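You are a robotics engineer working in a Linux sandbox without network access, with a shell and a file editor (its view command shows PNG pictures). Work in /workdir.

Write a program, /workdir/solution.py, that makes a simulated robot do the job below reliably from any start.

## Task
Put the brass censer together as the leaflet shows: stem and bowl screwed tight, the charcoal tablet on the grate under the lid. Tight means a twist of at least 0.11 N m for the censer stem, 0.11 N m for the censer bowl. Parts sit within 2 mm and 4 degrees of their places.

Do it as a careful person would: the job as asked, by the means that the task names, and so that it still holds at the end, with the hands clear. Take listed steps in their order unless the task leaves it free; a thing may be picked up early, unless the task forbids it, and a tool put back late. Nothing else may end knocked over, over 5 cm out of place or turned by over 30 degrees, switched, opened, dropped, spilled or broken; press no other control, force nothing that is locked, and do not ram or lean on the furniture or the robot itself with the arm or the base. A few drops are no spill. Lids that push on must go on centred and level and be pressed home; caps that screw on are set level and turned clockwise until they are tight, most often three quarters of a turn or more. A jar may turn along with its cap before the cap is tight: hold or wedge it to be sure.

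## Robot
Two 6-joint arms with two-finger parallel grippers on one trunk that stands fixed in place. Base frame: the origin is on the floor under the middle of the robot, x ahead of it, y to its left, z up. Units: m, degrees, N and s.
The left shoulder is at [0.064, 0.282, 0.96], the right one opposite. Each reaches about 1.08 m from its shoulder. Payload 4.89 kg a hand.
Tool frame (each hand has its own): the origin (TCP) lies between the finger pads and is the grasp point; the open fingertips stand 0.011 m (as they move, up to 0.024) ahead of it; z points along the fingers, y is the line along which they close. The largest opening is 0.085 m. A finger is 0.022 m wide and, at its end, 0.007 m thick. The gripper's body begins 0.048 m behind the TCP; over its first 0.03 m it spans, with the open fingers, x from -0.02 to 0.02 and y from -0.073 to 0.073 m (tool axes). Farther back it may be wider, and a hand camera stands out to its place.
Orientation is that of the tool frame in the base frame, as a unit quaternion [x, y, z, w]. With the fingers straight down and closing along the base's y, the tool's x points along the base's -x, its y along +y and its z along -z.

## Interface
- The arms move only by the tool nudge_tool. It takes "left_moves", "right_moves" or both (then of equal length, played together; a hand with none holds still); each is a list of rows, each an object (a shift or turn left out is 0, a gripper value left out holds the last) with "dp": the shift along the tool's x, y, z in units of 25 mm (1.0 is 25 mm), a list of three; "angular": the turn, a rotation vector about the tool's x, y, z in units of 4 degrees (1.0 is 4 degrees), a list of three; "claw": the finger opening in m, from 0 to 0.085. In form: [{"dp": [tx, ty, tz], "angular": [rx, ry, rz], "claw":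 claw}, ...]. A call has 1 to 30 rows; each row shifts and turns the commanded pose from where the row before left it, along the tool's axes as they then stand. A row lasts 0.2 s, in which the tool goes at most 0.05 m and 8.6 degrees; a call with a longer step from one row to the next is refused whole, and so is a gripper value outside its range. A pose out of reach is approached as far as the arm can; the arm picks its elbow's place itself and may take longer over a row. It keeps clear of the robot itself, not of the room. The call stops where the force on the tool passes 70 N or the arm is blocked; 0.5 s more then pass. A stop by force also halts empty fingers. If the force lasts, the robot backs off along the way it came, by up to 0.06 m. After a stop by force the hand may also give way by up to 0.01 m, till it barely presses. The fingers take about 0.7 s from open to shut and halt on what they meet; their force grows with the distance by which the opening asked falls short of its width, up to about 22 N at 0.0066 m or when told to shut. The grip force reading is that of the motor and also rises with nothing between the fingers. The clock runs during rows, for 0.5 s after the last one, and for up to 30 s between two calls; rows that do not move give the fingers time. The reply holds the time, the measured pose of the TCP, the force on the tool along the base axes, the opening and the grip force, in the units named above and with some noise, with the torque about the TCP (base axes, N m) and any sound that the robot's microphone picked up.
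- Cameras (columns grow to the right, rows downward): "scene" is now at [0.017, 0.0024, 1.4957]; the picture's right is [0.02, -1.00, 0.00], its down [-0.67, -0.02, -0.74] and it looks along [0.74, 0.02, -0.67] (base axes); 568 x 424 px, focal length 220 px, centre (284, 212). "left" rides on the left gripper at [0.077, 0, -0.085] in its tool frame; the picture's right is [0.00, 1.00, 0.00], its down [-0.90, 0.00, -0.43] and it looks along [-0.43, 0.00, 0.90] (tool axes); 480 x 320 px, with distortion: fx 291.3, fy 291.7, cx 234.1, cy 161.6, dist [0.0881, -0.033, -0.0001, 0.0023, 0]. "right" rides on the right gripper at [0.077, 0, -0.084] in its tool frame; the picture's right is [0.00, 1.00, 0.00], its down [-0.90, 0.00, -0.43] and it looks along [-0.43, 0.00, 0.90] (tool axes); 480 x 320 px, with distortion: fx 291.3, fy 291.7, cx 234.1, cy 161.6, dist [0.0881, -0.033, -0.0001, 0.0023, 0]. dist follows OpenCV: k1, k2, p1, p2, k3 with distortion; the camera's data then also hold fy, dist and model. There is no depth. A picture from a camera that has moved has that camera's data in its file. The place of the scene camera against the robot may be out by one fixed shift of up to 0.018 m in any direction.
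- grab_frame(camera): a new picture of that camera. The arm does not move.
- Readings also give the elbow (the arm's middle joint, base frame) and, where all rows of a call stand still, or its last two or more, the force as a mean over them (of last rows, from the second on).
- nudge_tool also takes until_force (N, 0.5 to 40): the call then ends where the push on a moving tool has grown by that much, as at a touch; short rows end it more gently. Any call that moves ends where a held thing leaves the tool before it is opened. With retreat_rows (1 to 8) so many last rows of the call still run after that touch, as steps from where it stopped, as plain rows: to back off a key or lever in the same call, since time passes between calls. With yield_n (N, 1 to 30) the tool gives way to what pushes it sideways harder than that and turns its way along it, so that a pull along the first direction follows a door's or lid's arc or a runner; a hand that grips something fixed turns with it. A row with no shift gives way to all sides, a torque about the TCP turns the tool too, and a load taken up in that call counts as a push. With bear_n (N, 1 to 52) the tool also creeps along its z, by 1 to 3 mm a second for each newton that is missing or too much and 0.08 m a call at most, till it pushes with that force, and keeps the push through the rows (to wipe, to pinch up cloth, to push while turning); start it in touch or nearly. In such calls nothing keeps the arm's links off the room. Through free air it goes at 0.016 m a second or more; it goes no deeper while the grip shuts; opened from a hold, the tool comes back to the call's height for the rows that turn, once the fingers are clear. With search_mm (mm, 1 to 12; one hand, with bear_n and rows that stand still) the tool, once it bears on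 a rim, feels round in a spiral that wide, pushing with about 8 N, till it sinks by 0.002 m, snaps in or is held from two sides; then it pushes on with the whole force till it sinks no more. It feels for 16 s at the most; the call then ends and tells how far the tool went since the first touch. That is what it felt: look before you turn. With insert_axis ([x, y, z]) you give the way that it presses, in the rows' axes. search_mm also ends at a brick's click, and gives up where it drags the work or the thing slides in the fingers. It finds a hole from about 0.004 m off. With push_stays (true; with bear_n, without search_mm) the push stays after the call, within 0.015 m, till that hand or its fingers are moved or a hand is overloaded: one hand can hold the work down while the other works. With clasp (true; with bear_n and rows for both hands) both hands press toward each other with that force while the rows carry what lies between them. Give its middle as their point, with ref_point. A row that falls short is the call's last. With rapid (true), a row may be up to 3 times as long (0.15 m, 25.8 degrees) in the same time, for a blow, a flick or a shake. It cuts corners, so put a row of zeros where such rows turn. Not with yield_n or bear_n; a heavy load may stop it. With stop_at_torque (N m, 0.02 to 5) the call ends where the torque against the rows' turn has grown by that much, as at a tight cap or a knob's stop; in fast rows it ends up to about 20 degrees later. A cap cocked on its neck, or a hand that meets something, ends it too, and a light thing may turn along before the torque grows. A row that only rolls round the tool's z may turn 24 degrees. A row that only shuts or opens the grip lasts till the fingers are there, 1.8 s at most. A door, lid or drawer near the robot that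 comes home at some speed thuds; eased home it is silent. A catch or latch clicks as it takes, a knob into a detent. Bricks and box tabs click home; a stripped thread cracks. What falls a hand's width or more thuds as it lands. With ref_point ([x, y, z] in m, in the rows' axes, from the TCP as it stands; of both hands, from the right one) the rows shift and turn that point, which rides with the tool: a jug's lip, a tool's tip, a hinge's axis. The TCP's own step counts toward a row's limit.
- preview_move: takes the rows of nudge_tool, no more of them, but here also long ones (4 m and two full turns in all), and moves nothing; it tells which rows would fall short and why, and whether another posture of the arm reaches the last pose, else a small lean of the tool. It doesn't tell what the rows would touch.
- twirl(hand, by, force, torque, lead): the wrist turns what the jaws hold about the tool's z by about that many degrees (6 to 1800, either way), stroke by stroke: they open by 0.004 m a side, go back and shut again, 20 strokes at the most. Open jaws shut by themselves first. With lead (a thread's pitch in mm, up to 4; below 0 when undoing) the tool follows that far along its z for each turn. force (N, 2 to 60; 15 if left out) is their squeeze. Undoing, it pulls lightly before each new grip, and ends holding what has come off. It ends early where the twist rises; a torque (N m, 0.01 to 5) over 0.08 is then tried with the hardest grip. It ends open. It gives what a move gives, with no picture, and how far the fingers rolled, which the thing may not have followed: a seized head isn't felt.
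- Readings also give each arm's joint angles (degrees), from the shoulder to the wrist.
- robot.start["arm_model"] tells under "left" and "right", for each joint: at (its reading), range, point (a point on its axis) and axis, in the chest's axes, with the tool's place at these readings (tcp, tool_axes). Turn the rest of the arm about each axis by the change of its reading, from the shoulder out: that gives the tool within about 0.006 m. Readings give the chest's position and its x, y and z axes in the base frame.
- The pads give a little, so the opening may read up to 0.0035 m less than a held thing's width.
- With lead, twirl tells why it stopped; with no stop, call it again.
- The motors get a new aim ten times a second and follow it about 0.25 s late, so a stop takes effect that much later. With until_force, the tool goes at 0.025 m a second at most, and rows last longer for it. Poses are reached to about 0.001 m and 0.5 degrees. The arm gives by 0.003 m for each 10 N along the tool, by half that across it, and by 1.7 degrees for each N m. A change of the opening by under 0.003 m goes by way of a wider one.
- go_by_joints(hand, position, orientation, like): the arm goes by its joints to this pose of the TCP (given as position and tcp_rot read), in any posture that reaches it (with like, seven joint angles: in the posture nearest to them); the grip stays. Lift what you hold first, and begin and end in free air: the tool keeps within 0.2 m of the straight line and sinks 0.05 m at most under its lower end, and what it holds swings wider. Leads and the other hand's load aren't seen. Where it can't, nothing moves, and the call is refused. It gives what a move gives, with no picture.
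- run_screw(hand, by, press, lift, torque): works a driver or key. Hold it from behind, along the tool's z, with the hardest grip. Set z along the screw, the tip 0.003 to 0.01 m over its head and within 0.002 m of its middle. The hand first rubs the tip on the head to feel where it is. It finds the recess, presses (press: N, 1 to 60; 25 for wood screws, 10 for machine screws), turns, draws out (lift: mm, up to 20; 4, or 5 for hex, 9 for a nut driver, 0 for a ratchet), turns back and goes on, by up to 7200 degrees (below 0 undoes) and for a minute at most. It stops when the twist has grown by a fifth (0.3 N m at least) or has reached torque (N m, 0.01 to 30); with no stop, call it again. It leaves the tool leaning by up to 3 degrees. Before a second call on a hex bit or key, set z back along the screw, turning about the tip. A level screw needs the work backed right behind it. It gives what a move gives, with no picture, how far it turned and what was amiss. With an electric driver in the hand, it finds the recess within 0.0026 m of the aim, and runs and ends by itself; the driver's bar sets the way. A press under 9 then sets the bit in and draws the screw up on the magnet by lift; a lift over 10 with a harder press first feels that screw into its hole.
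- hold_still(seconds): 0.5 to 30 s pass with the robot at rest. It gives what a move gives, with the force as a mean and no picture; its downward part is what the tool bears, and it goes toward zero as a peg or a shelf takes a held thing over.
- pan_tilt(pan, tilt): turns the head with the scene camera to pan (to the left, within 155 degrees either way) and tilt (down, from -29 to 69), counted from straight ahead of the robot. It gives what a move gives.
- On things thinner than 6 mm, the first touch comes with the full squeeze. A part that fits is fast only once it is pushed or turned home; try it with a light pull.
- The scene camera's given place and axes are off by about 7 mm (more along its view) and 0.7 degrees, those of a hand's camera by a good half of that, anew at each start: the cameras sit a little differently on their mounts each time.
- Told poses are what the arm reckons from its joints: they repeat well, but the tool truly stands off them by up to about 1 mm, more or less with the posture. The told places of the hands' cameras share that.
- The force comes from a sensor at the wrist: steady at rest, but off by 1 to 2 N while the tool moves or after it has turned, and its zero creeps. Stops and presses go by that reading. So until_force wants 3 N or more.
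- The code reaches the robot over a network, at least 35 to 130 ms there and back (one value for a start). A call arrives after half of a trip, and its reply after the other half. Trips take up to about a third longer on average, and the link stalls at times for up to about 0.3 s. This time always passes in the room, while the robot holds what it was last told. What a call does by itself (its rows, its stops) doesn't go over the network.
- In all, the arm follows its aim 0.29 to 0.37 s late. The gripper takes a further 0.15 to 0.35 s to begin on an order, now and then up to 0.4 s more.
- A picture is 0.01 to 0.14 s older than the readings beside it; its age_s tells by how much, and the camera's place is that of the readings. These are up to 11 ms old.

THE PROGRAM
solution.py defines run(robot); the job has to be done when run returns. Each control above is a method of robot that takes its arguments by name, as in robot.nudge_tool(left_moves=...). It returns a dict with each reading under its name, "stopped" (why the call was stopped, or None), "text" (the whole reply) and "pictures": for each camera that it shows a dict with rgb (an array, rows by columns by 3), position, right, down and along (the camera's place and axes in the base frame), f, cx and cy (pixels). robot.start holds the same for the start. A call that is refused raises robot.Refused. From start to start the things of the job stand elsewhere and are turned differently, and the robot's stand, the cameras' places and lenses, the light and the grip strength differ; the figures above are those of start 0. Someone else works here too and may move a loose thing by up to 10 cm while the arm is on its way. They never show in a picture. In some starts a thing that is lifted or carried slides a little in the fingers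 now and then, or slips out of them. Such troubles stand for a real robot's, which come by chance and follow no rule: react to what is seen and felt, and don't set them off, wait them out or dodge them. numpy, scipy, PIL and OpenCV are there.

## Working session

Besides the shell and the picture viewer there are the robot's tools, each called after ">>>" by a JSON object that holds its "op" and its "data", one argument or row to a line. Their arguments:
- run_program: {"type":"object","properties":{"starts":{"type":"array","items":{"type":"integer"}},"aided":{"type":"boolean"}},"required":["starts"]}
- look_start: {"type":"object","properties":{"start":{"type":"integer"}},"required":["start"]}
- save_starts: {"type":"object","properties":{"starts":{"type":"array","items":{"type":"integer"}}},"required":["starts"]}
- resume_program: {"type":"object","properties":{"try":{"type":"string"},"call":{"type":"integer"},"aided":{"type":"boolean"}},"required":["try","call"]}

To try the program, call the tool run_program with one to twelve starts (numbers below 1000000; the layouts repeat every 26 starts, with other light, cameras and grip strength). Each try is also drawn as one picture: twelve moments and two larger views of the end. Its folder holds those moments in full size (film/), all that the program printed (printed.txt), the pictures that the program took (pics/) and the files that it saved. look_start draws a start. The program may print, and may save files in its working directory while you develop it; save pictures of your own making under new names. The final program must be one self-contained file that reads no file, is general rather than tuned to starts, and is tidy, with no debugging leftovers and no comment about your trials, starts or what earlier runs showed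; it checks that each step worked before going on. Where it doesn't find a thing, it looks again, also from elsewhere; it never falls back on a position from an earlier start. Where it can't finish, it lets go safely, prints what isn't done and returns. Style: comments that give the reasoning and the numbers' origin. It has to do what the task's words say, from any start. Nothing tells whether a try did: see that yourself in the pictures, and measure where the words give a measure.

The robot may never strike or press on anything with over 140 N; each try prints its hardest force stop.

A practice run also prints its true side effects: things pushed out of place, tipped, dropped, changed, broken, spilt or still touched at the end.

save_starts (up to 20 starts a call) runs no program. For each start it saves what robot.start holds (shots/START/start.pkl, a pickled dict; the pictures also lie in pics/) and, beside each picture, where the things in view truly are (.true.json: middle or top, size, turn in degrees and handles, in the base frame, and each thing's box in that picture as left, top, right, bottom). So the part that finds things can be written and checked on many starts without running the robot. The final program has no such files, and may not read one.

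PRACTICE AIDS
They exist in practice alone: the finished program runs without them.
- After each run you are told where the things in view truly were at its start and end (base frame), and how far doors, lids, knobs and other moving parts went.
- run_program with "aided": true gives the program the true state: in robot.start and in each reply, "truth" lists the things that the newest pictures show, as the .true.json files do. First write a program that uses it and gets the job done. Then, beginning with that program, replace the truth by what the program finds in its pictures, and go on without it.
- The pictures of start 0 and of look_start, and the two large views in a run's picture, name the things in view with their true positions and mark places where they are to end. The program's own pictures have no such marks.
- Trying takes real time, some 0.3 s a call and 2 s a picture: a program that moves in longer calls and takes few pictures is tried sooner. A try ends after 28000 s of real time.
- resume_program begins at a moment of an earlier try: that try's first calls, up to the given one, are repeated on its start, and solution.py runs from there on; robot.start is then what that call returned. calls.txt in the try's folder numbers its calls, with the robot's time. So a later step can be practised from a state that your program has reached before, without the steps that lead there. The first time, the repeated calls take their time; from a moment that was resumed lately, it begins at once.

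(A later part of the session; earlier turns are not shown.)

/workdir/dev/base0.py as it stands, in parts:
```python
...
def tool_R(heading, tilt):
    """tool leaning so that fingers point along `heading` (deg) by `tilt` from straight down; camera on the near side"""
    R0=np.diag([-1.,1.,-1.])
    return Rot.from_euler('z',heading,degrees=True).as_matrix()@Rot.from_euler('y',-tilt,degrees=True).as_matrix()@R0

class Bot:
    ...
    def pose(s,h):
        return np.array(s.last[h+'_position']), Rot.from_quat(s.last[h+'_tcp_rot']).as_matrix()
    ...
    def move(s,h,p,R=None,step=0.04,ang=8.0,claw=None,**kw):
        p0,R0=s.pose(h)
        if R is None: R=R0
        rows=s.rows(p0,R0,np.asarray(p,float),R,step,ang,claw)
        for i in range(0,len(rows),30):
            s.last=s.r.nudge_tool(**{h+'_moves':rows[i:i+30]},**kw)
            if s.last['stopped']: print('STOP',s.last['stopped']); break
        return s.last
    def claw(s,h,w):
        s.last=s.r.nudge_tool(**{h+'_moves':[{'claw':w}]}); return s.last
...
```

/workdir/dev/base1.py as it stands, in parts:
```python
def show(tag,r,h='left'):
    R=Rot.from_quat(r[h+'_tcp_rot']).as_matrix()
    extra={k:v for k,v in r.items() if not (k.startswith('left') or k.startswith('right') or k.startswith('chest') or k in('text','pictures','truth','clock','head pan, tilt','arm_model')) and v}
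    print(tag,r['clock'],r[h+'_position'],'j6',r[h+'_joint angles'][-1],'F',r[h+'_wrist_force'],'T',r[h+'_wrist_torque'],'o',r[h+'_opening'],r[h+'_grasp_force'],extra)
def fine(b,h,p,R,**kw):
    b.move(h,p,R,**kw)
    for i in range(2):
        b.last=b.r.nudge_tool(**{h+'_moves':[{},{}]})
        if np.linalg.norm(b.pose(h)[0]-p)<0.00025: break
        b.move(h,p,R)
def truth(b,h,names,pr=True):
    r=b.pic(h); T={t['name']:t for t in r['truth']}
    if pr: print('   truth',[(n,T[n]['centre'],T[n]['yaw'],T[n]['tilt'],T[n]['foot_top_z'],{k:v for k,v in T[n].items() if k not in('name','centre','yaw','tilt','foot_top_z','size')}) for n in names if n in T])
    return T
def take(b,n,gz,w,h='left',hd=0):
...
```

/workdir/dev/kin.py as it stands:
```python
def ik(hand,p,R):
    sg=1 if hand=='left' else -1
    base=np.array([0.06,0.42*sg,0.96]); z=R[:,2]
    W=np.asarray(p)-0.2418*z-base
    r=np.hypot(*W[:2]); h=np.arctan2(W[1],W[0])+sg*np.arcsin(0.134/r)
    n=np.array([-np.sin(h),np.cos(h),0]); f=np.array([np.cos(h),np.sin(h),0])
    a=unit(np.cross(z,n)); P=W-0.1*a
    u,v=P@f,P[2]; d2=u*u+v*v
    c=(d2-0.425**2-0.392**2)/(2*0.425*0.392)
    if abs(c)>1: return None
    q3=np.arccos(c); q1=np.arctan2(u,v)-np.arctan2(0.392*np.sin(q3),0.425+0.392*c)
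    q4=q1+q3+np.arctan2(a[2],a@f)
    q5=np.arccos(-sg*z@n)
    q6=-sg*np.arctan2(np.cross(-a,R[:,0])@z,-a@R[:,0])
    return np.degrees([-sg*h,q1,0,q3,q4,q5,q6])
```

```bash
cd /workdir; python3 - <<'EOF'
import re
for l in open('runs/012_start17/printed.txt'):
    m=re.match(r'\s*(\S+) .* j6 (\S+) F (\[.*?\]) T \[.*, (.*?)\] o (\S+) \S+ (.*)',l)
    if m: print(*(m.groups() if m[1]!='R' else ('      R',m[4])), end='\n' if m[1]!='turn' else ' ')
    else: print('    yaw',re.findall(r'\], (-?\d+\.0), ',l))
EOF
```

```text
push 139.9 [-0.6, -3.6, 7.5] 0.07 0.0236 {}
turn -40.1 [2.8, 2.2, 0.6] -0.02 0.0236 {}     yaw ['-164.0', '-76.0']
free 139.9 [-1.5, -4.7, 3.5] 0.07 0.0335 {}
push 139.9 [0.0, -4.2, 5.4] 0.08 0.0236 {}
turn 129.7 [1.6, -3.4, 5.4] 0.1 0.0236 {}       R 0.07
turn 120.0 [2.3, -3.3, 5.7] 0.09 0.0236 {}       R 0.03
still 119.9 [2.1, -3.0, 5.8] 0.09 0.0236 {}
    yaw ['-164.0', '-96.0']
turn 109.8 [1.8, -3.5, 5.4] 0.06 0.0236 {}       R -0.04
turn 99.9 [2.6, -3.6, 5.1] 0.07 0.0236 {}       R -0.05
still 99.9 [2.2, -3.5, 4.7] 0.08 0.0236 {}
    yaw ['-164.0', '-116.0']
turn 90.3 [2.5, -2.7, 4.5] 0.21 0.0236 {}       R -0.16
turn 80.3 [2.1, -3.1, 3.8] 0.24 0.0236 {}       R -0.26
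still 80.3 [2.4, -2.5, 4.0] 0.24 0.0236 {}
    yaw ['-165.0', '-136.0']
turn 70.0 [2.3, -4.3, 3.4] 0.21 0.0236 {}       R -0.18
turn 60.1 [2.1, -2.2, 3.8] 0.07 0.0229 {}       R -0.12
still 60.1 [2.1, -2.5, 3.7] 0.08 0.0229 {}
    yaw ['-165.0', '-136.0']
turn 50.7 [3.2, -2.4, 0.7] 0.43 0.0232 {}       R -0.37
turn 40.5 [0.0, -1.0, 0.6] 0.33 0.0232 {}       R -0.29
still 40.4 [2.0, -2.6, 0.3] 0.31 0.0232 {}
    yaw ['-165.0', '-137.0']
turn 30.2 [0.8, -2.7, -0.4] 0.25 0.0236 {}       R -0.25
turn 20.3 [0.4, 0.1, -0.4] 0.17 0.0232 {}       R -0.15
still 20.3 [0.7, 0.4, -0.2] 0.15 0.0232 {}
    yaw ['-165.0', '-136.0']
turn 10.0 [-0.4, -0.6, -1.2] 0.1 0.0232 {}       R -0.13
turn 0.8 [-0.4, 1.8, -1.7] 0.42 0.0229 {}       R -0.5
still 0.8 [-0.6, 2.3, -1.5] 0.42 0.0229 {}
    yaw ['-165.0', '-137.0']
turn -9.6 [0.3, 2.4, -1.6] 0.29 0.0232 {}       R -0.37
turn -19.8 [0.4, 3.2, -1.5] 0.15 0.0236 {}       R -0.21
still -19.8 [0.6, 3.1, -1.8] 0.15 0.0236 {}
    yaw ['-165.0', '-136.0']
turn -30.1 [1.1, 3.8, -2.7] 0.02 0.0229 {}       R -0.06
turn -39.3 [0.8, 4.5, -2.8] 0.36 0.0232 {}       R -0.5
still -39.4 [0.6, 4.3, -2.7] 0.32 0.0232 {}
    yaw ['-165.0', '-137.0']
turn -49.4 [1.9, 5.8, -2.8] 0.26 0.0232 {}       R -0.33
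turn -59.4 [1.5, 5.6, -3.1] 0.19 0.0236 {}       R -0.33
still -59.4 [1.7, 5.4, -3.3] 0.14 0.0236 {}
    yaw ['-165.0', '-137.0']
turn -69.9 [3.2, 5.5, -3.6] 0.11 0.0232 {}       R -0.17
turn -79.9 [2.4, 4.8, -4.3] 0.07 0.0232 {}       R -0.17
still -79.9 [3.4, 4.8, -4.3] 0.04 0.0232 {}
    yaw ['-165.0', '-136.0']
turn -89.6 [4.0, 6.4, -3.8] 0.37 0.0229 {}       R -0.49
turn -99.7 [2.0, 5.4, -4.0] 0.18 0.0232 {}       R -0.31
still -99.6 [2.1, 5.3, -4.0] 0.21 0.0232 {}
    yaw ['-165.0', '-137.0']
open -100.1 [1.1, 6.2, -3.9] -0.06 0.0335 {}
still -100.1 [0.9, 6.4, -4.0] -0.07 0.0335 {}
    yaw ['-165.0', '-136.0']
```

```bash
cd /workdir; tail -1 runs/012_start17/calls.txt; cat > dev/e10.py <<'EOF'
def dz(mm,n=1,ang=0): return [{'dp':[0,0,mm/25/n],'angular':[0,0,ang/4/n]}]*n
def run(robot):
    b=Bot(robot)
    b.T={'censer bowl':{'centre':[.746,.038,0]},'censer grate':{'centre':[.829,.142,0]},'charcoal tablet':{'centre':[.732,.113,0]},'pierced lid':{'centre':[.833,-.026,0]}}
    N=['censer foot','censer stem','censer bowl']
    F=np.array([0.625,-0.06])
    def go(rows,**k):
        b.last=robot.nudge_tool(left_moves=rows,**k); return b.last
    take(b,'censer bowl',0.040,0.085,hd=40)
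    b.move('left',b.pose('left')[0]+[0,0,0.09])
    R=tool_R(-40,0)
    fine(b,'left',[*F,0.87],R); truth(b,'left',N)
    fine(b,'left',[*F,0.74+0.060+0.040+0.004],R,step=0.015); truth(b,'left',N)
    show('above',b.last)
    for i in range(5): show('down',go(dz(1.9,2)+[{}]*2))
    for k in range(16):
        r=go(dz(0,12,120)+[{}]*2,stop_at_torque=0.15); show('turn',r)
        if k%4==0 or r['stopped']: truth(b,'left',N)
        if r['stopped']: break
        go(dz(-2)); b.claw('left',0.07); go(dz(0,6,-120)); b.claw('left',0)
        go(dz(2.33))
    go(dz(-2)); b.claw('left',0.07); b.move('left',b.pose('left')[0],R); show('shut',b.claw('left',0))
    for i in range(10): show('step',go(dz(0,1,0.5)+[{}]*2))
    for i in range(3): show('step',go(dz(0,2,5)+[{}]*2))
    truth(b,'left',N)
    show('open',b.claw('left',0.085))
    for n,gz,w,top,hd in (('censer grate',0.027,0.085,0.0885,0),('charcoal tablet',0.029,0.055,0.0985,0),('pierced lid',0.028,0.085,0.1025,0)):
        N=['censer foot','censer bowl',n]
        take(b,n,gz,w,hd=hd)
        b.move('left',b.pose('left')[0]+[0,0,0.14])
        R=tool_R(0,0)
        fine(b,'left',[*F,0.74+gz+0.14],R); truth(b,'left',N)
        fine(b,'left',[*F,0.74+top+gz+0.004],R,step=0.015); truth(b,'left',N)
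        f0=b.last['left_wrist_force'][2]
        for i in range(22):
            r=go(dz(1)+[{}]*3); show('down',r)
            if r['left_wrist_force'][2]-f0>(4 if 'tablet' in n else 14): break
        truth(b,'left',N)
        go(dz(-(r['left_wrist_force'][2]-f0)/2.2)); b.claw('left',w)
        go(dz(-60,4)); truth(b,'left',N)
    b.claw('right',0.085); b.move('right',b.pose('right')[0]+[-0.06,-0.01,0.01]);b.move('right',b.pose('right')[0]+[0,0,0.1]); truth(b,'right',list(b.T)+['censer foot','censer stem'])
EOF
cat dev/base0.py dev/kin.py dev/base1.py dev/e10.py > solution.py
```

```text
166 234.1 s grab_frame
```

>>> {"op": "resume_program", "data": {
  "try": "runs/012_start17",
  "call": 165,
  "aided": true
}}

```text
start 17: the program ran to its end; ended at 716 s after 346 calls; force stops 0; side effects: none; picture: runs/013_start17/film.png
truly, at the start (base frame, m): censer foot middle [0.704, -0.098, 0.752], turned -164.0 degrees; censer grate middle [0.829, 0.142, 0.75], turned -126.0 degrees; charcoal tablet middle [0.732, 0.113, 0.747], turned 57.0 degrees; pierced lid middle [0.833, -0.026, 0.767], turned 27.0 degrees; censer stem middle [0.63, 0.106, 0.761], turned 134.0 degrees; censer bowl middle [0.746, 0.038, 0.758], turned 4.0 degrees; long tape strip middle [0.705, 0.555, 0.827], its own corners [[0.706, 0.571, 0.845], [0.69, 0.562, 0.845], [0.703, 0.54, 0.809], [0.719, 0.549, 0.809]], 69% lying open; tape holder middle [0.736, 0.501, 0.791], turned -150.0 degrees
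truly, at the end (base frame, m): censer foot middle [0.625, -0.061, 0.752], turned -165.0 degrees; censer grate middle [0.655, -0.007, 0.75], turned 65.0 degrees; charcoal tablet middle [0.693, 0.068, 0.76], turned 104.0 degrees; pierced lid middle [0.676, 0.067, 0.761], turned -155.0 degrees; censer stem middle [0.625, -0.061, 0.779], turned -136.0 degrees; censer bowl middle [0.747, 0.039, 0.758], turned 5.0 degrees
3 [0.6248, -0.06, 0.8677] j6 29.9 F [-0.3, -1.6, 0.0] T [0.23, -0.01, 0.03] o 0.0583 31.1 {}
down 686.8 [0.6251, -0.06, 0.8666] j6 29.9 F [-0.3, -1.7, 0.1] T [0.25, 0.0, 0.03] o 0.0583 31.0 {}
down 688.3 [0.6251, -0.06, 0.8667] j6 29.9 F [-0.6, -2.0, 0.1] T [0.3, -0.04, 0.02] o 0.0583 30.5 {}
down 689.8 [0.6249, -0.06, 0.8656] j6 29.9 F [-0.5, -1.4, 0.5] T [0.21, -0.03, 0.02] o 0.0583 30.8 {}
down 691.3 [0.6249, -0.06, 0.8643] j6 29.9 F [-0.2, -1.6, 0.1] T [0.23, 0.0, 0.03] o 0.0583 30.0 {}
down 692.8 [0.6247, -0.06, 0.863] j6 29.9 F [-0.2, -1.4, 0.5] T [0.21, 0.01, 0.02] o 0.0583 30.6 {}
down 694.4 [0.6248, -0.0602, 0.8621] j6 29.9 F [-0.6, -1.4, 0.6] T [0.21, -0.06, 0.03] o 0.0583 30.5 {}
down 695.9 [0.6249, -0.0601, 0.8609] j6 29.9 F [-0.2, -1.6, 0.8] T [0.24, 0.01, 0.02] o 0.0583 30.6 {}
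down 697.4 [0.6246, -0.0601, 0.8596] j6 29.9 F [-0.3, -2.0, 0.7] T [0.29, 0.0, 0.02] o 0.0583 30.8 {}
down 698.9 [0.6246, -0.0601, 0.8596] j6 29.9 F [-0.4, -2.0, 0.3] T [0.3, -0.02, 0.03] o 0.0583 30.5 {}
down 700.4 [0.6248, -0.0601, 0.8583] j6 29.9 F [-0.1, -2.3, 0.9] T [0.33, 0.02, 0.03] o 0.0583 30.4 {}
down 701.9 [0.6248, -0.0601, 0.8573] j6 29.9 F [-0.8, -2.0, 0.4] T [0.29, -0.08, 0.01] o 0.0583 30.3 {}
down 703.4 [0.6247, -0.0601, 0.8561] j6 29.9 F [-0.4, -2.0, 0.7] T [0.3, -0.02, 0.02] o 0.0583 29.9 {}
down 704.9 [0.6248, -0.06, 0.8547] j6 29.9 F [-0.7, -2.0, 0.2] T [0.29, -0.05, 0.01] o 0.0583 30.6 {}
down 706.4 [0.6248, -0.0602, 0.8536] j6 29.9 F [-0.2, -1.7, 0.3] T [0.24, 0.01, 0.02] o 0.0583 30.7 {}
down 707.9 [0.6248, -0.0602, 0.8536] j6 29.9 F [-0.4, -1.8, 0.2] T [0.26, -0.03, 0.01] o 0.0583 29.9 {}
   truth [('censer foot', [0.625, -0.061, 0.752], -165.0, 0, [0.74, 0.765], {}), ('censer bowl', [0.746, 0.038, 0.758], 4.0, 0, [0.74, 0.776], {}), ('pierced lid', [0.625, -0.06, 0.853], 27.0, 0, [0.825, 0.88], {})]
   truth [('censer foot', [0.625, -0.061, 0.752], -165.0, 0, [0.74, 0.765], {}), ('censer bowl', [0.747, 0.039, 0.758], 5.0, 0, [0.74, 0.776], {}), ('pierced lid', [0.676, 0.066, 0.761], -153.0, 121, [0.717, 0.806], {})]
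   truth [('censer bowl', [0.747, 0.039, 0.758], 5.0, 0, [0.74, 0.776], {}), ('censer grate', [0.655, -0.007, 0.75], 65.0, 180, [0.74, 0.76], {}), ('charcoal tablet', [0.693, 0.068, 0.76], 104.0, 121, [0.738, 0.782], {}), ('pierced lid', [0.676, 0.067, 0.761], -155.0, 121, [0.718, 0.805], {}), ('censer foot', [0.625, -0.061, 0.752], -165.0, 0, [0.74, 0.765], {}), ('censer stem', [0.625, -0.061, 0.779], -136.0, 0, [0.758, 0.8], {})]
```

```bash
cd /workdir; cat > dev/pp.py <<'EOF'
import re,sys
for l in open(sys.argv[1]):
    m=re.match(r'\s*(\S+) (\S+) (\[.*?\]) j6 (\S+) F (\[.*?\]) T \[.*?, .*?, (.*?)\] o (\S+) \S+ (.*)',l)
    if m: print(*m.groups()[:-1],m[8][:150] if len(m[8])>2 else '')
    else: print(re.sub(r"censer |, \{\}|'",'',l.rstrip()))
EOF
python3 dev/pp.py runs/013_start17/printed.txt | head -90
```

```text
   truth [(bowl, [0.746, 0.038, 0.758], 4.0, 0, [0.74, 0.776])]
   truth [(bowl, [0.746, 0.038, 0.758], 4.0, 0, [0.74, 0.776])]
grip 250.3 [0.7096, 0.0037, 0.9097] -175.5 [0.4, 6.7, -4.2] -0.07 0.0 
grip 259.9 [0.7091, 0.0019, 0.908] -175.3 [0.6, 6.7, -4.0] -0.07 0.0 
   truth [(foot, [0.626, -0.06, 0.753], -165.0, 0, [0.74, 0.765]), (stem, [0.626, -0.06, 0.779], -136.0, 0, [0.758, 0.8]), (bowl, [0.746, 0.038, 0.758], 4.0, 0, [0.74, 0.776])]
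   truth [(foot, [0.626, -0.06, 0.753], -165.0, 0, [0.74, 0.765]), (stem, [0.626, -0.06, 0.779], -136.0, 0, [0.758, 0.8]), (bowl, [0.746, 0.038, 0.758], 4.0, 0, [0.74, 0.776])]
above 274.3 [0.6249, -0.0599, 0.8438] -9.9 [0.7, 2.5, -1.4] -0.02 0.0 
down 275.9 [0.6248, -0.0599, 0.8416] -9.9 [0.8, 2.0, -1.5] -0.01 0.0 
down 277.4 [0.6247, -0.06, 0.8399] -9.9 [0.3, 2.6, -1.6] -0.01 0.0 
down 278.9 [0.6247, -0.0601, 0.8381] -9.9 [0.3, 2.5, -1.6] -0.01 0.0 
down 280.4 [0.6248, -0.0601, 0.8364] -9.9 [0.7, 2.9, -1.6] -0.01 0.0 
down 281.9 [0.6248, -0.0601, 0.8344] -9.9 [0.1, 2.7, -1.2] -0.02 0.0 
turn 285.4 [0.6249, -0.0602, 0.8346] -130.3 [0.8, 3.7, -3.1] -0.05 0.0 
   truth [(foot, [0.626, -0.06, 0.753], -165.0, 0, [0.74, 0.765]), (stem, [0.626, -0.06, 0.779], -136.0, 0, [0.758, 0.8]), (bowl, [0.746, 0.038, 0.758], 4.0, 0, [0.74, 0.776])]
turn 296.1 [0.6251, -0.06, 0.8343] -130.1 [0.9, 4.3, -2.5] -0.06 0.0 
turn 306.8 [0.6253, -0.06, 0.8344] -129.9 [0.7, 3.9, -2.4] -0.05 0.0 
turn 317.6 [0.6254, -0.0601, 0.8337] -130.2 [0.6, 4.4, -2.6] -0.06 0.0 
turn 328.4 [0.6251, -0.0599, 0.8339] -129.9 [0.7, 3.9, -2.4] -0.05 0.0 
   truth [(foot, [0.626, -0.06, 0.752], -165.0, 0, [0.74, 0.765]), (stem, [0.626, -0.06, 0.779], -136.0, 0, [0.758, 0.8]), (bowl, [0.746, 0.038, 0.758], 4.0, 0, [0.74, 0.776])]
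turn 338.9 [0.6252, -0.0598, 0.8331] -130.3 [1.1, 4.3, -3.0] -0.04 0.0 
turn 350.0 [0.6252, -0.0598, 0.8334] -130.0 [0.5, 3.8, -2.9] -0.05 0.0 
turn 360.6 [0.6255, -0.0599, 0.8328] -130.1 [1.2, 4.8, -2.9] -0.05 0.0 
turn 371.0 [0.6251, -0.0597, 0.832] -130.1 [0.1, 4.4, -3.2] -0.05 0.0 
   truth [(foot, [0.626, -0.061, 0.752], -165.0, 0, [0.74, 0.765]), (stem, [0.626, -0.061, 0.779], -136.0, 0, [0.758, 0.8]), (bowl, [0.746, 0.038, 0.758], 4.0, 0, [0.74, 0.776])]
turn 381.7 [0.6251, -0.0598, 0.8324] -130.3 [0.5, 4.4, -3.0] -0.05 0.0 
turn 392.4 [0.6251, -0.0598, 0.8322] -130.1 [1.0, 4.2, -2.9] -0.05 0.0 
turn 403.2 [0.6249, -0.0596, 0.8315] -130.1 [0.9, 4.3, -2.4] -0.06 0.0 
turn 413.8 [0.6247, -0.0597, 0.8312] -129.9 [0.4, 3.7, -2.6] -0.05 0.0 
   truth [(foot, [0.626, -0.061, 0.752], -165.0, 0, [0.74, 0.765]), (stem, [0.626, -0.061, 0.779], -136.0, 0, [0.758, 0.8]), (bowl, [0.746, 0.038, 0.758], 4.0, 0, [0.74, 0.776])]
turn 424.9 [0.625, -0.0597, 0.8311] -130.1 [1.0, 4.4, -3.0] -0.06 0.0 
turn 435.5 [0.625, -0.0596, 0.8309] -130.1 [0.1, 3.6, -3.3] -0.06 0.0 
turn 446.1 [0.6248, -0.0595, 0.8298] -130.3 [0.9, 4.4, -3.8] -0.07 0.0 
shut 458.7 [0.6248, -0.0594, 0.8322] -10.0 [-0.4, 0.4, -0.5] -0.01 0.0 
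step 460.0 [0.6248, -0.0594, 0.8322] -10.5 [-0.3, 0.3, -0.6] -0.01 0.0 
step 461.3 [0.6247, -0.0594, 0.8322] -11.0 [0.2, 0.5, -0.4] 0.0 0.0 
step 462.6 [0.6247, -0.0594, 0.8322] -11.5 [0.2, 0.7, -0.7] -0.01 0.0 
step 463.9 [0.6247, -0.0594, 0.8323] -12.0 [0.1, 0.5, -1.0] -0.01 0.0 
step 465.2 [0.6247, -0.0594, 0.8323] -12.5 [0.3, 0.2, -0.3] -0.02 0.0 
step 466.5 [0.6247, -0.0594, 0.8323] -13.0 [0.2, 0.1, -0.7] -0.01 0.0 
step 467.8 [0.6247, -0.0594, 0.8322] -13.5 [-0.4, -0.6, -0.6] -0.02 0.0 
step 469.1 [0.6247, -0.0594, 0.8322] -14.0 [0.0, -0.1, -0.1] -0.03 0.0 
step 470.4 [0.6247, -0.0594, 0.8322] -14.5 [0.4, 0.0, -0.2] -0.03 0.0 
step 471.7 [0.6247, -0.0594, 0.8322] -15.0 [-0.1, 0.3, -0.3] -0.02 0.0 
step 473.2 [0.6247, -0.0594, 0.8322] -20.1 [0.2, 0.6, -0.6] -0.01 0.0 
step 474.7 [0.6247, -0.0594, 0.8322] -25.3 [0.2, 0.8, -1.4] -0.02 0.0 
step 476.2 [0.6247, -0.0593, 0.8322] -30.3 [0.3, 1.5, -1.8] -0.02 0.0 
   truth [(foot, [0.626, -0.061, 0.752], -165.0, 0, [0.74, 0.765]), (stem, [0.626, -0.061, 0.779], -136.0, 0, [0.758, 0.8]), (bowl, [0.746, 0.038, 0.758], 4.0, 0, [0.74, 0.776])]
open 478.0 [0.6247, -0.0594, 0.8323] -30.3 [0.3, 1.3, -1.5] -0.03 0.0853 
   truth [(grate, [0.829, 0.142, 0.75], -126.0, 0, [0.74, 0.76])]
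   truth [(grate, [0.829, 0.142, 0.75], -126.0, 0, [0.74, 0.76])]
grip 496.5 [0.8291, 0.1419, 0.7674] 100.5 [-1.5, -6.2, 4.3] 0.08 0.0573 
grip 507.2 [0.8289, 0.1428, 0.767] 10.7 [-0.2, -2.0, 1.1] 0.01 0.0573 
   truth [(foot, [0.626, -0.061, 0.752], -165.0, 0, [0.74, 0.765]), (bowl, [0.746, 0.038, 0.758], 4.0, 0, [0.74, 0.776]), (grate, [0.625, -0.06, 0.891], -126.0, 1, [0.88, 0.901])]
   truth [(foot, [0.626, -0.061, 0.752], -165.0, 0, [0.74, 0.765]), (bowl, [0.746, 0.038, 0.758], 4.0, 0, [0.74, 0.776]), (grate, [0.626, -0.06, 0.842], -126.0, 1, [0.832, 0.853])]
down 522.3 [0.6258, -0.0595, 0.858] 29.6 [-0.9, -1.5, 0.4] 0.02 0.0573 
down 523.8 [0.6257, -0.0595, 0.8571] 29.6 [-0.4, -2.2, 1.0] 0.02 0.0573 
down 525.3 [0.6257, -0.0595, 0.8571] 29.6 [-0.5, -2.4, 0.7] 0.02 0.0573 
down 527.0 [0.6258, -0.0594, 0.8558] 29.6 [-0.5, -2.1, 1.2] 0.02 0.0573 
down 528.5 [0.6259, -0.0594, 0.8547] 29.6 [-0.7, -1.8, 1.1] 0.02 0.0573 
down 530.0 [0.6257, -0.0594, 0.8534] 29.6 [-1.0, -2.1, 0.5] 0.01 0.0573 
down 531.5 [0.6257, -0.0595, 0.8523] 29.6 [-0.5, -2.2, 0.6] 0.02 0.0573 
down 533.0 [0.6256, -0.0594, 0.8511] 29.6 [-1.3, -1.9, 0.7] 0.02 0.0573 
down 534.5 [0.6258, -0.0593, 0.8503] 29.6 [-0.8, -1.8, 0.6] 0.01 0.0573 
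down 536.0 [0.6258, -0.0593, 0.849] 29.6 [-0.8, -2.5, 0.4] 0.01 0.0573 
down 537.5 [0.6258, -0.0593, 0.849] 29.6 [-1.0, -2.4, 0.3] 0.02 0.0573 
down 539.0 [0.6256, -0.0595, 0.848] 29.6 [-0.3, -1.9, 0.4] 0.02 0.0573 
down 540.5 [0.6258, -0.0595, 0.8466] 29.6 [-0.8, -2.1, 0.8] 0.01 0.0573 
down 542.0 [0.6258, -0.0594, 0.8458] 29.6 [0.0, -2.0, 0.3] 0.0 0.0573 
down 543.5 [0.6258, -0.0594, 0.8446] 29.6 [-0.7, -1.8, 1.0] 0.01 0.0573 
down 545.0 [0.6257, -0.0594, 0.8436] 29.6 [-0.8, -2.0, 1.0] 0.0 0.0573 
down 546.5 [0.6259, -0.0594, 0.8422] 29.6 [-0.6, -1.8, 0.9] 0.01 0.0573 
down 548.0 [0.6257, -0.0596, 0.8412] 29.6 [-0.3, -1.4, 0.7] 0.01 0.0573 
down 549.5 [0.6258, -0.0593, 0.84] 29.6 [-0.3, -2.0, 0.9] 0.02 0.0573 
down 551.0 [0.6258, -0.0594, 0.8391] 29.6 [-0.4, -2.3, 0.7] 0.02 0.0573 
down 552.5 [0.6256, -0.0593, 0.8377] 29.6 [-0.5, -2.5, 0.6] 0.0 0.0573 
down 554.0 [0.6256, -0.0593, 0.8378] 29.6 [-0.7, -2.0, 0.6] 0.01 0.0573 
   truth [(foot, [0.625, -0.061, 0.752], -165.0, 0, [0.74, 0.765]), (bowl, [0.746, 0.038, 0.758], 4.0, 0, [0.74, 0.776]), (grate, [0.626, -0.059, 0.821], -126.0, 1, [0.811, 0.832])]
   truth [(foot, [0.625, -0.061, 0.752], -165.0, 0, [0.74, 0.765]), (bowl, [0.746, 0.038, 0.758], 4.0, 0, [0.74, 0.776]), (grate, [0.626, -0.059, 0.81], -124.0, 0, [0.8, 0.82])]
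   truth [(charcoal tablet, [0.732, 0.113, 0.747], 57.0, 0, [0.74, 0.755])]
   truth [(charcoal tablet, [0.732, 0.113, 0.747], 57.0, 0, [0.74, 0.755])]
grip 574.4 [0.7325, 0.1138, 0.7691] 104.0 [-1.6, -6.8, 4.2] 0.07 0.0325 
grip 584.1 [0.732, 0.1131, 0.7684] 14.0 [-0.6, -1.9, 1.5] 0.0 0.0325 
   truth [(foot, [0.625, -0.061, 0.752], -165.0, 0, [0.74, 0.765]), (bowl, [0.746, 0.038, 0.758], 4.0, 0, [0.74, 0.776]), (charcoal tablet, [0.626, -0.06, 0.889], 57.0, 0, [0.881, 0.896])]
   truth [(foot, [0.625, -0.061, 0.752], -165.0, 0, [0.74, 0.765]), (bowl, [0.746, 0.038, 0.758], 4.0, 0, [0.74, 0.776]), (charcoal tablet, [0.625, -0.06, 0.851], 57.0, 0, [0.843, 0.858])]
down 598.5 [0.6243, -0.0599, 0.8705] 29.9 [-0.3, -1.5, 1.0] 0.01 0.0325 
down 600.0 [0.6245, -0.06, 0.8695] 29.9 [-0.6, -2.0, 1.2] 0.0 0.0325 
down 601.5 [0.6245, -0.0601, 0.8685] 29.9 [-0.6, -2.2, 0.6] 0.01 0.0325 
down 603.0 [0.6245, -0.0599, 0.8676] 29.9 [-0.6, -2.0, 1.0] 0.01 0.0325 
down 604.5 [0.6244, -0.06, 0.8666] 29.9 [-0.2, -1.8, 1.1] 0.01 0.0325 
down 606.1 [0.6243, -0.06, 0.8654] 29.9 [-0.2, -1.8, 1.3] 0.01 0.0325 
```

```bash
cd /workdir; cat > dev/base2.py <<'EOF'
import numpy as np, cv2, pickle, json, time
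from scipy.spatial.transform import Rotation as Rot
def unit(v):
    v=np.asarray(v,float); return v/np.linalg.norm(v)
def tool_R(yaw, tilt):
    return Rot.from_euler('ZY',[yaw,180-tilt],degrees=True).as_matrix()
class Arm:
    def __init__(s,robot,h):
        s.r=robot; s.h=h; s.last=robot.start; s.p,s.R=s.meas()
    def meas(s): return np.array(s.last[s.h+'_position']), Rot.from_quat(s.last[s.h+'_tcp_rot']).as_matrix()
    def angles(s):
        q=s.last[s.h+'_joint angles']; sg=1 if s.h=='left' else -1
        near=sg*(q[6]-q[0]); y=np.degrees(np.arctan2(-s.R[0,1],s.R[1,1])); y+=360*round((near-y)/360)
        return y,np.degrees(np.arctan2(-s.R[2,0],-s.R[2,2]))
    def send(s,rows,free=False,**k):
        s.last=s.r.nudge_tool(**{s.h+'_moves':rows},**k)
        for r in rows:
            s.p=s.p+s.R@np.array(r.get('dp',[0,0,0]))*0.025; s.R=s.R@Rot.from_rotvec(np.array(r.get('angular',[0,0,0]))*4.,degrees=True).as_matrix()
        p,R=s.meas()
        if s.last['stopped']: s.p,s.R=p,R; print('STOP',s.last['stopped'])
        elif free:
            s.p=s.p+0.5*(p-s.p); s.R=s.R@Rot.from_rotvec(0.3*Rot.from_matrix(s.R.T@R).as_rotvec()).as_matrix()
        return s.last
    def move(s,p,yaw=None,tilt=None,step=0.045,claw=None,rest=1):
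        y0,t0=s.angles(); yaw=y0 if yaw is None else yaw; tilt=t0 if tilt is None else tilt
        p=np.asarray(p,float); n=int(max(1,np.ceil(np.linalg.norm(p-s.p)/step),np.ceil(np.hypot(yaw-y0,tilt-t0)/8.2)))
        rows=[];R=s.R
        for i in range(1,n+1):
            R1=tool_R(y0+(yaw-y0)*i/n,t0+(tilt-t0)*i/n)
            rows.append({'dp':(R.T@(p-s.p)/n/0.025).tolist(),'angular':(Rot.from_matrix(R.T@R1).as_rotvec(degrees=True)/4).tolist()}); R=R1
        if claw is not None: rows[0]['claw']=claw
        rows+=[{}]*rest
        for i in range(0,len(rows),30):
            if s.send(rows[i:i+30],free=i+30>=len(rows))['stopped']: raise RuntimeError('stopped')
        return s.last
    def claw(s,w): return s.send([{'claw':w}])
    def truth(s,names=(),cam=None):
        r=s.r.grab_frame(camera=cam or s.h); T={t['name']:t for t in r['truth']}
        if names: print('   truth',[(n,T[n]['centre'],T[n]['yaw'],T[n]['tilt'],T[n]['foot_top_z']) for n in names if n in T])
        return T
    def show(s,tag):
        r=s.last;h=s.h
        extra={k:v for k,v in r.items() if not (k.startswith('left') or k.startswith('right') or k.startswith('chest') or k.startswith('stopped') or k in('text','pictures','truth','clock','head pan, tilt','arm_model')) and v}
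        print(tag,r['clock'],r[h+'_position'],'j6',r[h+'_joint angles'][-1],'F',r[h+'_wrist_force'],'T',r[h+'_wrist_torque'],'o',r[h+'_opening'],r[h+'_grasp_force'],extra)
def dz(mm,n=1,ang=0): return [{'dp':[0,0,mm/25/n],'angular':[0,0,ang/4/n]}]*n
def take(a,n,xy,gz,w,hd=0):
    x,y=xy
    a.move([*a.p[:2],0.92]); a.move([x,y,0.92],hd,0,claw=w); a.move([x,y,0.83]); a.move([x,y,0.74+gz],hd,0,step=0.015)
    T=a.truth([n])
    assert np.hypot(T[n]['centre'][0]-x,T[n]['centre'][1]-y)<0.003
    a.claw(0); a.show('grip')
EOF
cat > dev/e10.py <<'EOF'
def run(robot):
    a=Arm(robot,'left')
    N=['censer foot','censer stem','censer bowl']
    F=np.array([0.625,-0.06])
    take(a,'censer bowl',(.7455,.0385),0.040,0.085,hd=40)
    a.move(a.p+[0,0,0.09])
    a.move([*F,0.87],60,0); a.truth(N)
    a.move([*F,0.844],60,0,step=0.015); a.truth(N)
    a.show('above')
    for i in range(5): a.send(dz(1.9,2)+[{}]*2); a.show('down')
    for k in range(16):
        r=a.send(dz(0,12,120)+[{}]*2,stop_at_torque=0.15); a.show('turn')
        if k%4==0 or r['stopped']: a.truth(N)
        if r['stopped']: break
        a.send(dz(-2)+[{'claw':0.07}]+dz(0,6,-120)+[{},{'claw':0}]+dz(2.33))
    a.send([{'claw':0.07}]); a.move(a.p,0,0); a.claw(0); a.show('shut')
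    for i in range(8): a.send(dz(0,1,0.5)+[{}]*2); a.show('step')
    for i in range(3): a.send(dz(0,2,5)+[{}]*2); a.show('step')
    a.truth(N)
    a.claw(0.085); a.show('open')
EOF
cat dev/base2.py dev/e10.py > solution.py
```

```text
(no output)
```

>>> {"op": "resume_program", "data": {
  "try": "runs/012_start17",
  "call": 165,
  "aided": true
}}

```text
start 17: the program ran to its end; ended at 381 s after 61 calls; force stops 0; side effects: censer foot is still touched; picture: runs/014_start17/film.png
truly, at the start (base frame, m): censer foot middle [0.704, -0.098, 0.752], turned -164.0 degrees; censer grate middle [0.829, 0.142, 0.75], turned -126.0 degrees; charcoal tablet middle [0.732, 0.113, 0.747], turned 57.0 degrees; pierced lid middle [0.833, -0.026, 0.767], turned 27.0 degrees; censer stem middle [0.63, 0.106, 0.761], turned 134.0 degrees; censer bowl middle [0.746, 0.038, 0.758], turned 4.0 degrees; long tape strip middle [0.705, 0.555, 0.827], its own corners [[0.706, 0.571, 0.845], [0.69, 0.562, 0.845], [0.703, 0.54, 0.809], [0.719, 0.549, 0.809]], 69% lying open; tape holder middle [0.736, 0.501, 0.791], turned -150.0 degrees
truly, at the end (base frame, m): censer foot middle [0.623, -0.061, 0.752], turned -170.0 degrees; censer grate middle [0.829, 0.142, 0.75], turned -126.0 degrees; charcoal tablet middle [0.732, 0.113, 0.747], turned 57.0 degrees; pierced lid middle [0.833, -0.026, 0.767], turned 27.0 degrees; censer stem middle [0.623, -0.061, 0.779], turned -141.0 degrees; censer bowl middle [0.623, -0.061, 0.811], turned 19.0 degrees
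] o 0.0583 30.8 {}
   truth [('censer foot', [0.626, -0.061, 0.752], -165.0, 0, [0.74, 0.765]), ('censer stem', [0.626, -0.061, 0.779], -136.0, 0, [0.758, 0.8]), ('censer bowl', [0.626, -0.061, 0.812], 25.0, 0, [0.794, 0.83])]
turn 335.9 [0.6256, -0.0604, 0.8339] j6 -29.8 F [0.2, 7.1, 0.1] T [-0.93, 0.1, -0.05] o 0.0577 30.4 {}
turn 344.1 [0.6256, -0.0607, 0.8336] j6 -29.8 F [0.3, 5.7, 0.4] T [-0.74, 0.09, -0.05] o 0.0583 31.1 {}
turn 352.8 [0.6257, -0.0606, 0.834] j6 -29.6 F [0.2, 6.7, 0.2] T [-0.89, 0.05, 0.1] o 0.0583 30.8 {}
STOP stopped in row 2 (left hand): the torque grew by the amount asked; the commanded pose is now the measured one
turn 358.4 [0.6251, -0.0606, 0.8338] j6 88.4 F [-1.5, 1.3, 0.4] T [-0.03, 0.08, -0.19] o 0.0577 30.4 {}
   truth [('censer foot', [0.625, -0.061, 0.753], -167.0, 0, [0.74, 0.765]), ('censer stem', [0.625, -0.061, 0.779], -136.0, 0, [0.758, 0.8]), ('censer bowl', [0.625, -0.061, 0.811], 27.0, 0, [0.793, 0.829])]
shut 364.2 [0.626, -0.0608, 0.8341] j6 30.5 F [0.9, 3.0, -2.5] T [-0.44, 0.08, -0.04] o 0.0583 30.0 {}
step 365.5 [0.626, -0.0608, 0.8341] j6 30.2 F [0.9, 3.4, -2.3] T [-0.52, 0.07, 0.07] o 0.0583 30.6 {}
step 366.8 [0.626, -0.0608, 0.8341] j6 30.1 F [0.8, 3.4, -2.2] T [-0.53, 0.07, 0.14] o 0.0583 30.6 {}
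step 368.1 [0.626, -0.0609, 0.8341] j6 29.4 F [0.9, 3.3, -2.7] T [-0.54, 0.06, 0.16] o 0.0583 30.7 {}
step 369.4 [0.626, -0.0609, 0.8341] j6 28.7 F [0.8, 3.2, -2.1] T [-0.52, 0.05, 0.15] o 0.0583 30.5 {}
step 370.8 [0.626, -0.0609, 0.8341] j6 28.7 F [0.7, 3.2, -1.9] T [-0.52, 0.03, 0.15] o 0.0583 31.0 {}
step 372.1 [0.626, -0.0609, 0.8341] j6 28.1 F [0.5, 3.8, -3.0] T [-0.59, 0.03, 0.16] o 0.0583 30.4 {}
step 373.4 [0.626, -0.0609, 0.8341] j6 27.4 F [0.5, 3.7, -2.6] T [-0.55, 0.03, 0.16] o 0.0583 30.6 {}
step 374.7 [0.626, -0.0609, 0.8341] j6 26.7 F [0.7, 3.5, -3.1] T [-0.55, 0.02, 0.16] o 0.0583 30.6 {}
step 376.2 [0.626, -0.0613, 0.8341] j6 22.4 F [1.2, 3.0, -2.8] T [-0.7, 0.04, 0.35] o 0.0583 30.6 {}
step 377.7 [0.6263, -0.0609, 0.8341] j6 17.2 F [2.3, 2.2, -3.0] T [-0.56, -0.01, 0.23] o 0.0577 28.4 {}
step 379.2 [0.6254, -0.0608, 0.8342] j6 13.1 F [1.8, 0.1, -2.9] T [-0.7, -0.05, 0.62] o 0.0577 28.4 {}
   truth [('censer foot', [0.623, -0.061, 0.753], -171.0, 0, [0.74, 0.765]), ('censer stem', [0.623, -0.061, 0.779], -143.0, 0, [0.758, 0.8]), ('censer bowl', [0.622, -0.06, 0.811], 17.0, 0, [0.793, 0.83])]
open 381.0 [0.6256, -0.0609, 0.8342] j6 13.1 F [1.0, 4.7, -2.4] T [-0.69, 0.08, -0.05] o 0.0853 0.1 {}
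```

```bash
cd /workdir; python3 dev/pp.py runs/014_start17/printed.txt | head -24; tail -1 runs/014_start17/calls.txt
```

```text
   truth [(bowl, [0.746, 0.038, 0.758], 4.0, 0, [0.74, 0.776])]
grip 245.9 [0.7453, 0.0383, 0.7801] 59.3 [-1.1, -1.2, 1.7] 0.03 0.058 
   truth [(foot, [0.626, -0.061, 0.753], -165.0, 0, [0.74, 0.765]), (stem, [0.626, -0.061, 0.779], -136.0, 0, [0.758, 0.8]), (bowl, [0.625, -0.06, 0.848], 24.0, 0, [0.83, 0.866])]
   truth [(foot, [0.626, -0.06, 0.753], -165.0, 0, [0.74, 0.765]), (stem, [0.626, -0.06, 0.779], -136.0, 0, [0.758, 0.8]), (bowl, [0.626, -0.06, 0.822], 24.0, 0, [0.804, 0.84])]
above 250.3 [0.6254, -0.0608, 0.8441] 89.9 [-0.9, -2.3, 1.4] 0.04 0.058 
down 251.9 [0.6254, -0.0607, 0.8422] 89.9 [0.0, -2.3, 1.0] 0.05 0.058 
down 253.4 [0.6256, -0.0607, 0.8405] 89.9 [-0.6, -2.6, 1.1] 0.05 0.058 
down 254.9 [0.6255, -0.0609, 0.8391] 89.9 [-0.7, -2.7, 1.4] 0.06 0.058 
down 256.4 [0.6255, -0.0606, 0.8373] 89.9 [-1.3, -2.6, 2.4] 0.05 0.0577 
down 257.9 [0.6256, -0.0607, 0.8372] 89.9 [-2.0, -2.0, 6.8] 0.05 0.0577 
turn 261.4 [0.6256, -0.0603, 0.8369] -29.7 [0.7, 7.0, -0.8] -0.06 0.0577 
   truth [(foot, [0.626, -0.061, 0.752], -165.0, 0, [0.74, 0.765]), (stem, [0.626, -0.061, 0.779], -136.0, 0, [0.758, 0.8]), (bowl, [0.626, -0.061, 0.815], -95.0, 0, [0.797, 0.833])]
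turn 269.9 [0.6254, -0.0604, 0.8368] -29.8 [2.2, 6.7, -0.2] -0.06 0.0583 
turn 278.1 [0.6256, -0.0603, 0.8365] -29.7 [-0.2, 7.2, 0.2] -0.06 0.0583 
turn 286.4 [0.6258, -0.0606, 0.8358] -29.8 [0.2, 6.3, -0.1] -0.06 0.0577 
turn 294.6 [0.6255, -0.0606, 0.8355] -30.0 [0.3, 6.6, 0.5] -0.05 0.0583 
   truth [(foot, [0.626, -0.061, 0.752], -165.0, 0, [0.74, 0.765]), (stem, [0.626, -0.061, 0.779], -136.0, 0, [0.758, 0.8]), (bowl, [0.626, -0.061, 0.813], 145.0, 0, [0.795, 0.831])]
turn 302.9 [0.6254, -0.0604, 0.8357] -29.9 [0.6, 6.5, 0.4] -0.05 0.0583 
turn 310.9 [0.6256, -0.0607, 0.8351] -29.6 [-0.4, 6.4, -0.4] -0.05 0.0577 
turn 319.4 [0.6254, -0.0605, 0.835] -29.8 [1.1, 7.6, -0.4] -0.06 0.0583 
turn 327.6 [0.6256, -0.0607, 0.8346] -29.9 [0.7, 6.6, 0.1] -0.05 0.0583 
   truth [(foot, [0.626, -0.061, 0.752], -165.0, 0, [0.74, 0.765]), (stem, [0.626, -0.061, 0.779], -136.0, 0, [0.758, 0.8]), (bowl, [0.626, -0.061, 0.812], 25.0, 0, [0.794, 0.83])]
turn 335.9 [0.6256, -0.0604, 0.8339] -29.8 [0.2, 7.1, 0.1] -0.05 0.0577 
turn 344.1 [0.6256, -0.0607, 0.8336] -29.8 [0.3, 5.7, 0.4] -0.05 0.0583 
226 381.0 s nudge_tool
```

```bash
cd /workdir; cat > dev/e11.py <<'EOF'
def run(robot):
    a=Arm(robot,'left'); h=Arm(robot,'right')
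    F=np.array([0.6227,-0.0607])
    for n,xy,gz,w,top in (('censer grate',(.829,.142),0.027,0.085,0.0885),('charcoal tablet',(.732,.113),0.029,0.055,0.0985),('pierced lid',(.833,-.026),0.028,0.085,0.1025)):
        N=['censer foot','censer bowl',n]
        take(a,n,xy,gz,w,hd=0)
        a.move(a.p+[0,0,0.14])
        a.move([*F,0.74+gz+0.14],0,0); a.truth(N)
        a.move([*F,0.74+top+gz+0.003],0,0,step=0.01); a.truth(N)
        f0=a.last['left_wrist_force'][2]
        for i in range(22):
            r=a.send(dz(1)+[{}]*2); a.show('down')
            if r['left_wrist_force'][2]-f0>(4 if 'tablet' in n else 16): break
        a.truth(N)
        if 'tablet' not in n:
            for i in range(7): a.send(dz(-1.5)+[{}]*2); a.show('up')
            a.truth(N)
            a.send(dz(10.5,10)+[{}]*2); a.show('down'); a.send(dz(-6,3))
        a.claw(w)
        a.send(dz(-60,4)); a.truth(N)
    h.claw(0.085); h.move(h.p+[-0.06,-0.01,0.01]);h.move(h.p+[0,0,0.1]); h.truth(['censer foot','censer stem','censer bowl','censer grate','pierced lid','charcoal tablet'])
EOF
cat dev/base2.py dev/e11.py > solution.py
```

```text
(no output)
```

>>> {"op": "resume_program", "data": {
  "try": "runs/014_start17",
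  "call": 226,
  "aided": true
}}

```text
start 17: the program ran to its end; ended at 515 s after 107 calls; force stops 0; side effects: none; picture: runs/015_start17/film.png
truly, at the start (base frame, m): censer foot middle [0.704, -0.098, 0.752], turned -164.0 degrees; censer grate middle [0.829, 0.142, 0.75], turned -126.0 degrees; charcoal tablet middle [0.732, 0.113, 0.747], turned 57.0 degrees; pierced lid middle [0.833, -0.026, 0.767], turned 27.0 degrees; censer stem middle [0.63, 0.106, 0.761], turned 134.0 degrees; censer bowl middle [0.746, 0.038, 0.758], turned 4.0 degrees; long tape strip middle [0.705, 0.555, 0.827], its own corners [[0.706, 0.571, 0.845], [0.69, 0.562, 0.845], [0.703, 0.54, 0.809], [0.719, 0.549, 0.809]], 69% lying open; tape holder middle [0.736, 0.501, 0.791], turned -150.0 degrees
truly, at the end (base frame, m): censer foot middle [0.623, -0.061, 0.752], turned -170.0 degrees; censer grate middle [0.622, -0.061, 0.833], turned -126.0 degrees; charcoal tablet middle [0.623, -0.061, 0.848], turned 57.0 degrees; pierced lid middle [0.623, -0.061, 0.865], turned 27.0 degrees; censer stem middle [0.623, -0.061, 0.779], turned -142.0 degrees; censer bowl middle [0.623, -0.061, 0.811], turned 19.0 degrees
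0583 31.0 {}
down 487.4 [0.6231, -0.0611, 0.8654] j6 30.1 F [0.0, 3.9, 7.4] T [-0.44, 0.14, -0.04] o 0.0583 30.5 {}
down 488.7 [0.6232, -0.0612, 0.8654] j6 30.1 F [-0.5, 4.2, 9.5] T [-0.41, 0.13, -0.04] o 0.0583 30.8 {}
down 490.0 [0.6232, -0.0612, 0.8654] j6 30.1 F [-0.7, 4.2, 9.3] T [-0.43, 0.1, -0.04] o 0.0583 31.1 {}
down 491.3 [0.6233, -0.0613, 0.8654] j6 30.1 F [-0.8, 4.8, 11.2] T [-0.46, 0.13, -0.06] o 0.0583 31.1 {}
down 492.6 [0.6235, -0.0616, 0.8652] j6 30.1 F [-1.7, 4.7, 13.0] T [-0.41, 0.06, -0.05] o 0.0583 30.4 {}
down 493.9 [0.6233, -0.0617, 0.8651] j6 30.1 F [-0.1, 4.9, 14.3] T [-0.45, 0.08, -0.06] o 0.0583 30.8 {}
   truth [('censer foot', [0.623, -0.061, 0.752], -170.0, 0, [0.74, 0.765]), ('censer bowl', [0.623, -0.061, 0.811], 19.0, 0, [0.793, 0.829]), ('pierced lid', [0.623, -0.061, 0.864], 27.0, 0, [0.837, 0.892])]
up 495.3 [0.6233, -0.0616, 0.8652] j6 30.1 F [0.3, 4.4, 12.4] T [-0.47, 0.07, -0.06] o 0.0583 30.5 {}
up 496.6 [0.6232, -0.0616, 0.8652] j6 30.1 F [-0.1, 3.8, 10.2] T [-0.45, -0.05, -0.06] o 0.0583 31.3 {}
up 497.9 [0.6234, -0.0616, 0.8652] j6 30.0 F [-0.5, 4.1, 6.6] T [-0.49, -0.01, -0.06] o 0.0583 30.3 {}
up 499.2 [0.6233, -0.0615, 0.8652] j6 30.0 F [0.0, 3.2, 4.4] T [-0.49, -0.02, -0.05] o 0.0583 30.7 {}
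up 500.5 [0.6233, -0.0615, 0.8653] j6 30.0 F [0.4, 3.1, 0.9] T [-0.49, -0.02, -0.06] o 0.0583 31.1 {}
up 501.8 [0.6232, -0.0615, 0.8654] j6 30.1 F [0.2, 3.2, -2.2] T [-0.49, -0.04, -0.05] o 0.0583 30.2 {}
up 503.1 [0.6234, -0.0611, 0.8673] j6 30.1 F [0.7, 2.8, -3.5] T [-0.43, 0.05, -0.05] o 0.0583 30.2 {}
   truth [('censer foot', [0.623, -0.061, 0.753], -170.0, 0, [0.74, 0.765]), ('censer bowl', [0.623, -0.061, 0.811], 19.0, 0, [0.793, 0.829]), ('pierced lid', [0.623, -0.061, 0.867], 27.0, 0, [0.839, 0.894])]
down 506.3 [0.6239, -0.0615, 0.865] j6 30.0 F [-1.9, 4.7, 13.3] T [-0.41, 0.05, -0.07] o 0.0583 30.4 {}
   truth [('censer foot', [0.623, -0.061, 0.752], -170.0, 0, [0.74, 0.765]), ('censer bowl', [0.623, -0.061, 0.811], 19.0, 0, [0.793, 0.829]), ('pierced lid', [0.623, -0.061, 0.865], 27.0, 0, [0.837, 0.892])]
   truth [('censer foot', [0.623, -0.061, 0.752], -170.0, 0, [0.74, 0.765]), ('censer stem', [0.623, -0.061, 0.779], -142.0, 0, [0.758, 0.8]), ('censer bowl', [0.623, -0.061, 0.811], 19.0, 0, [0.793, 0.829]), ('censer grate', [0.622, -0.061, 0.833], -126.0, 0, [0.823, 0.843]), ('pierced lid', [0.623, -0.061, 0.865], 27.0, 0, [0.837, 0.892]), ('charcoal tablet', [0.623, -0.061, 0.848], 57.0, 0, [0.84, 0.855])]
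```

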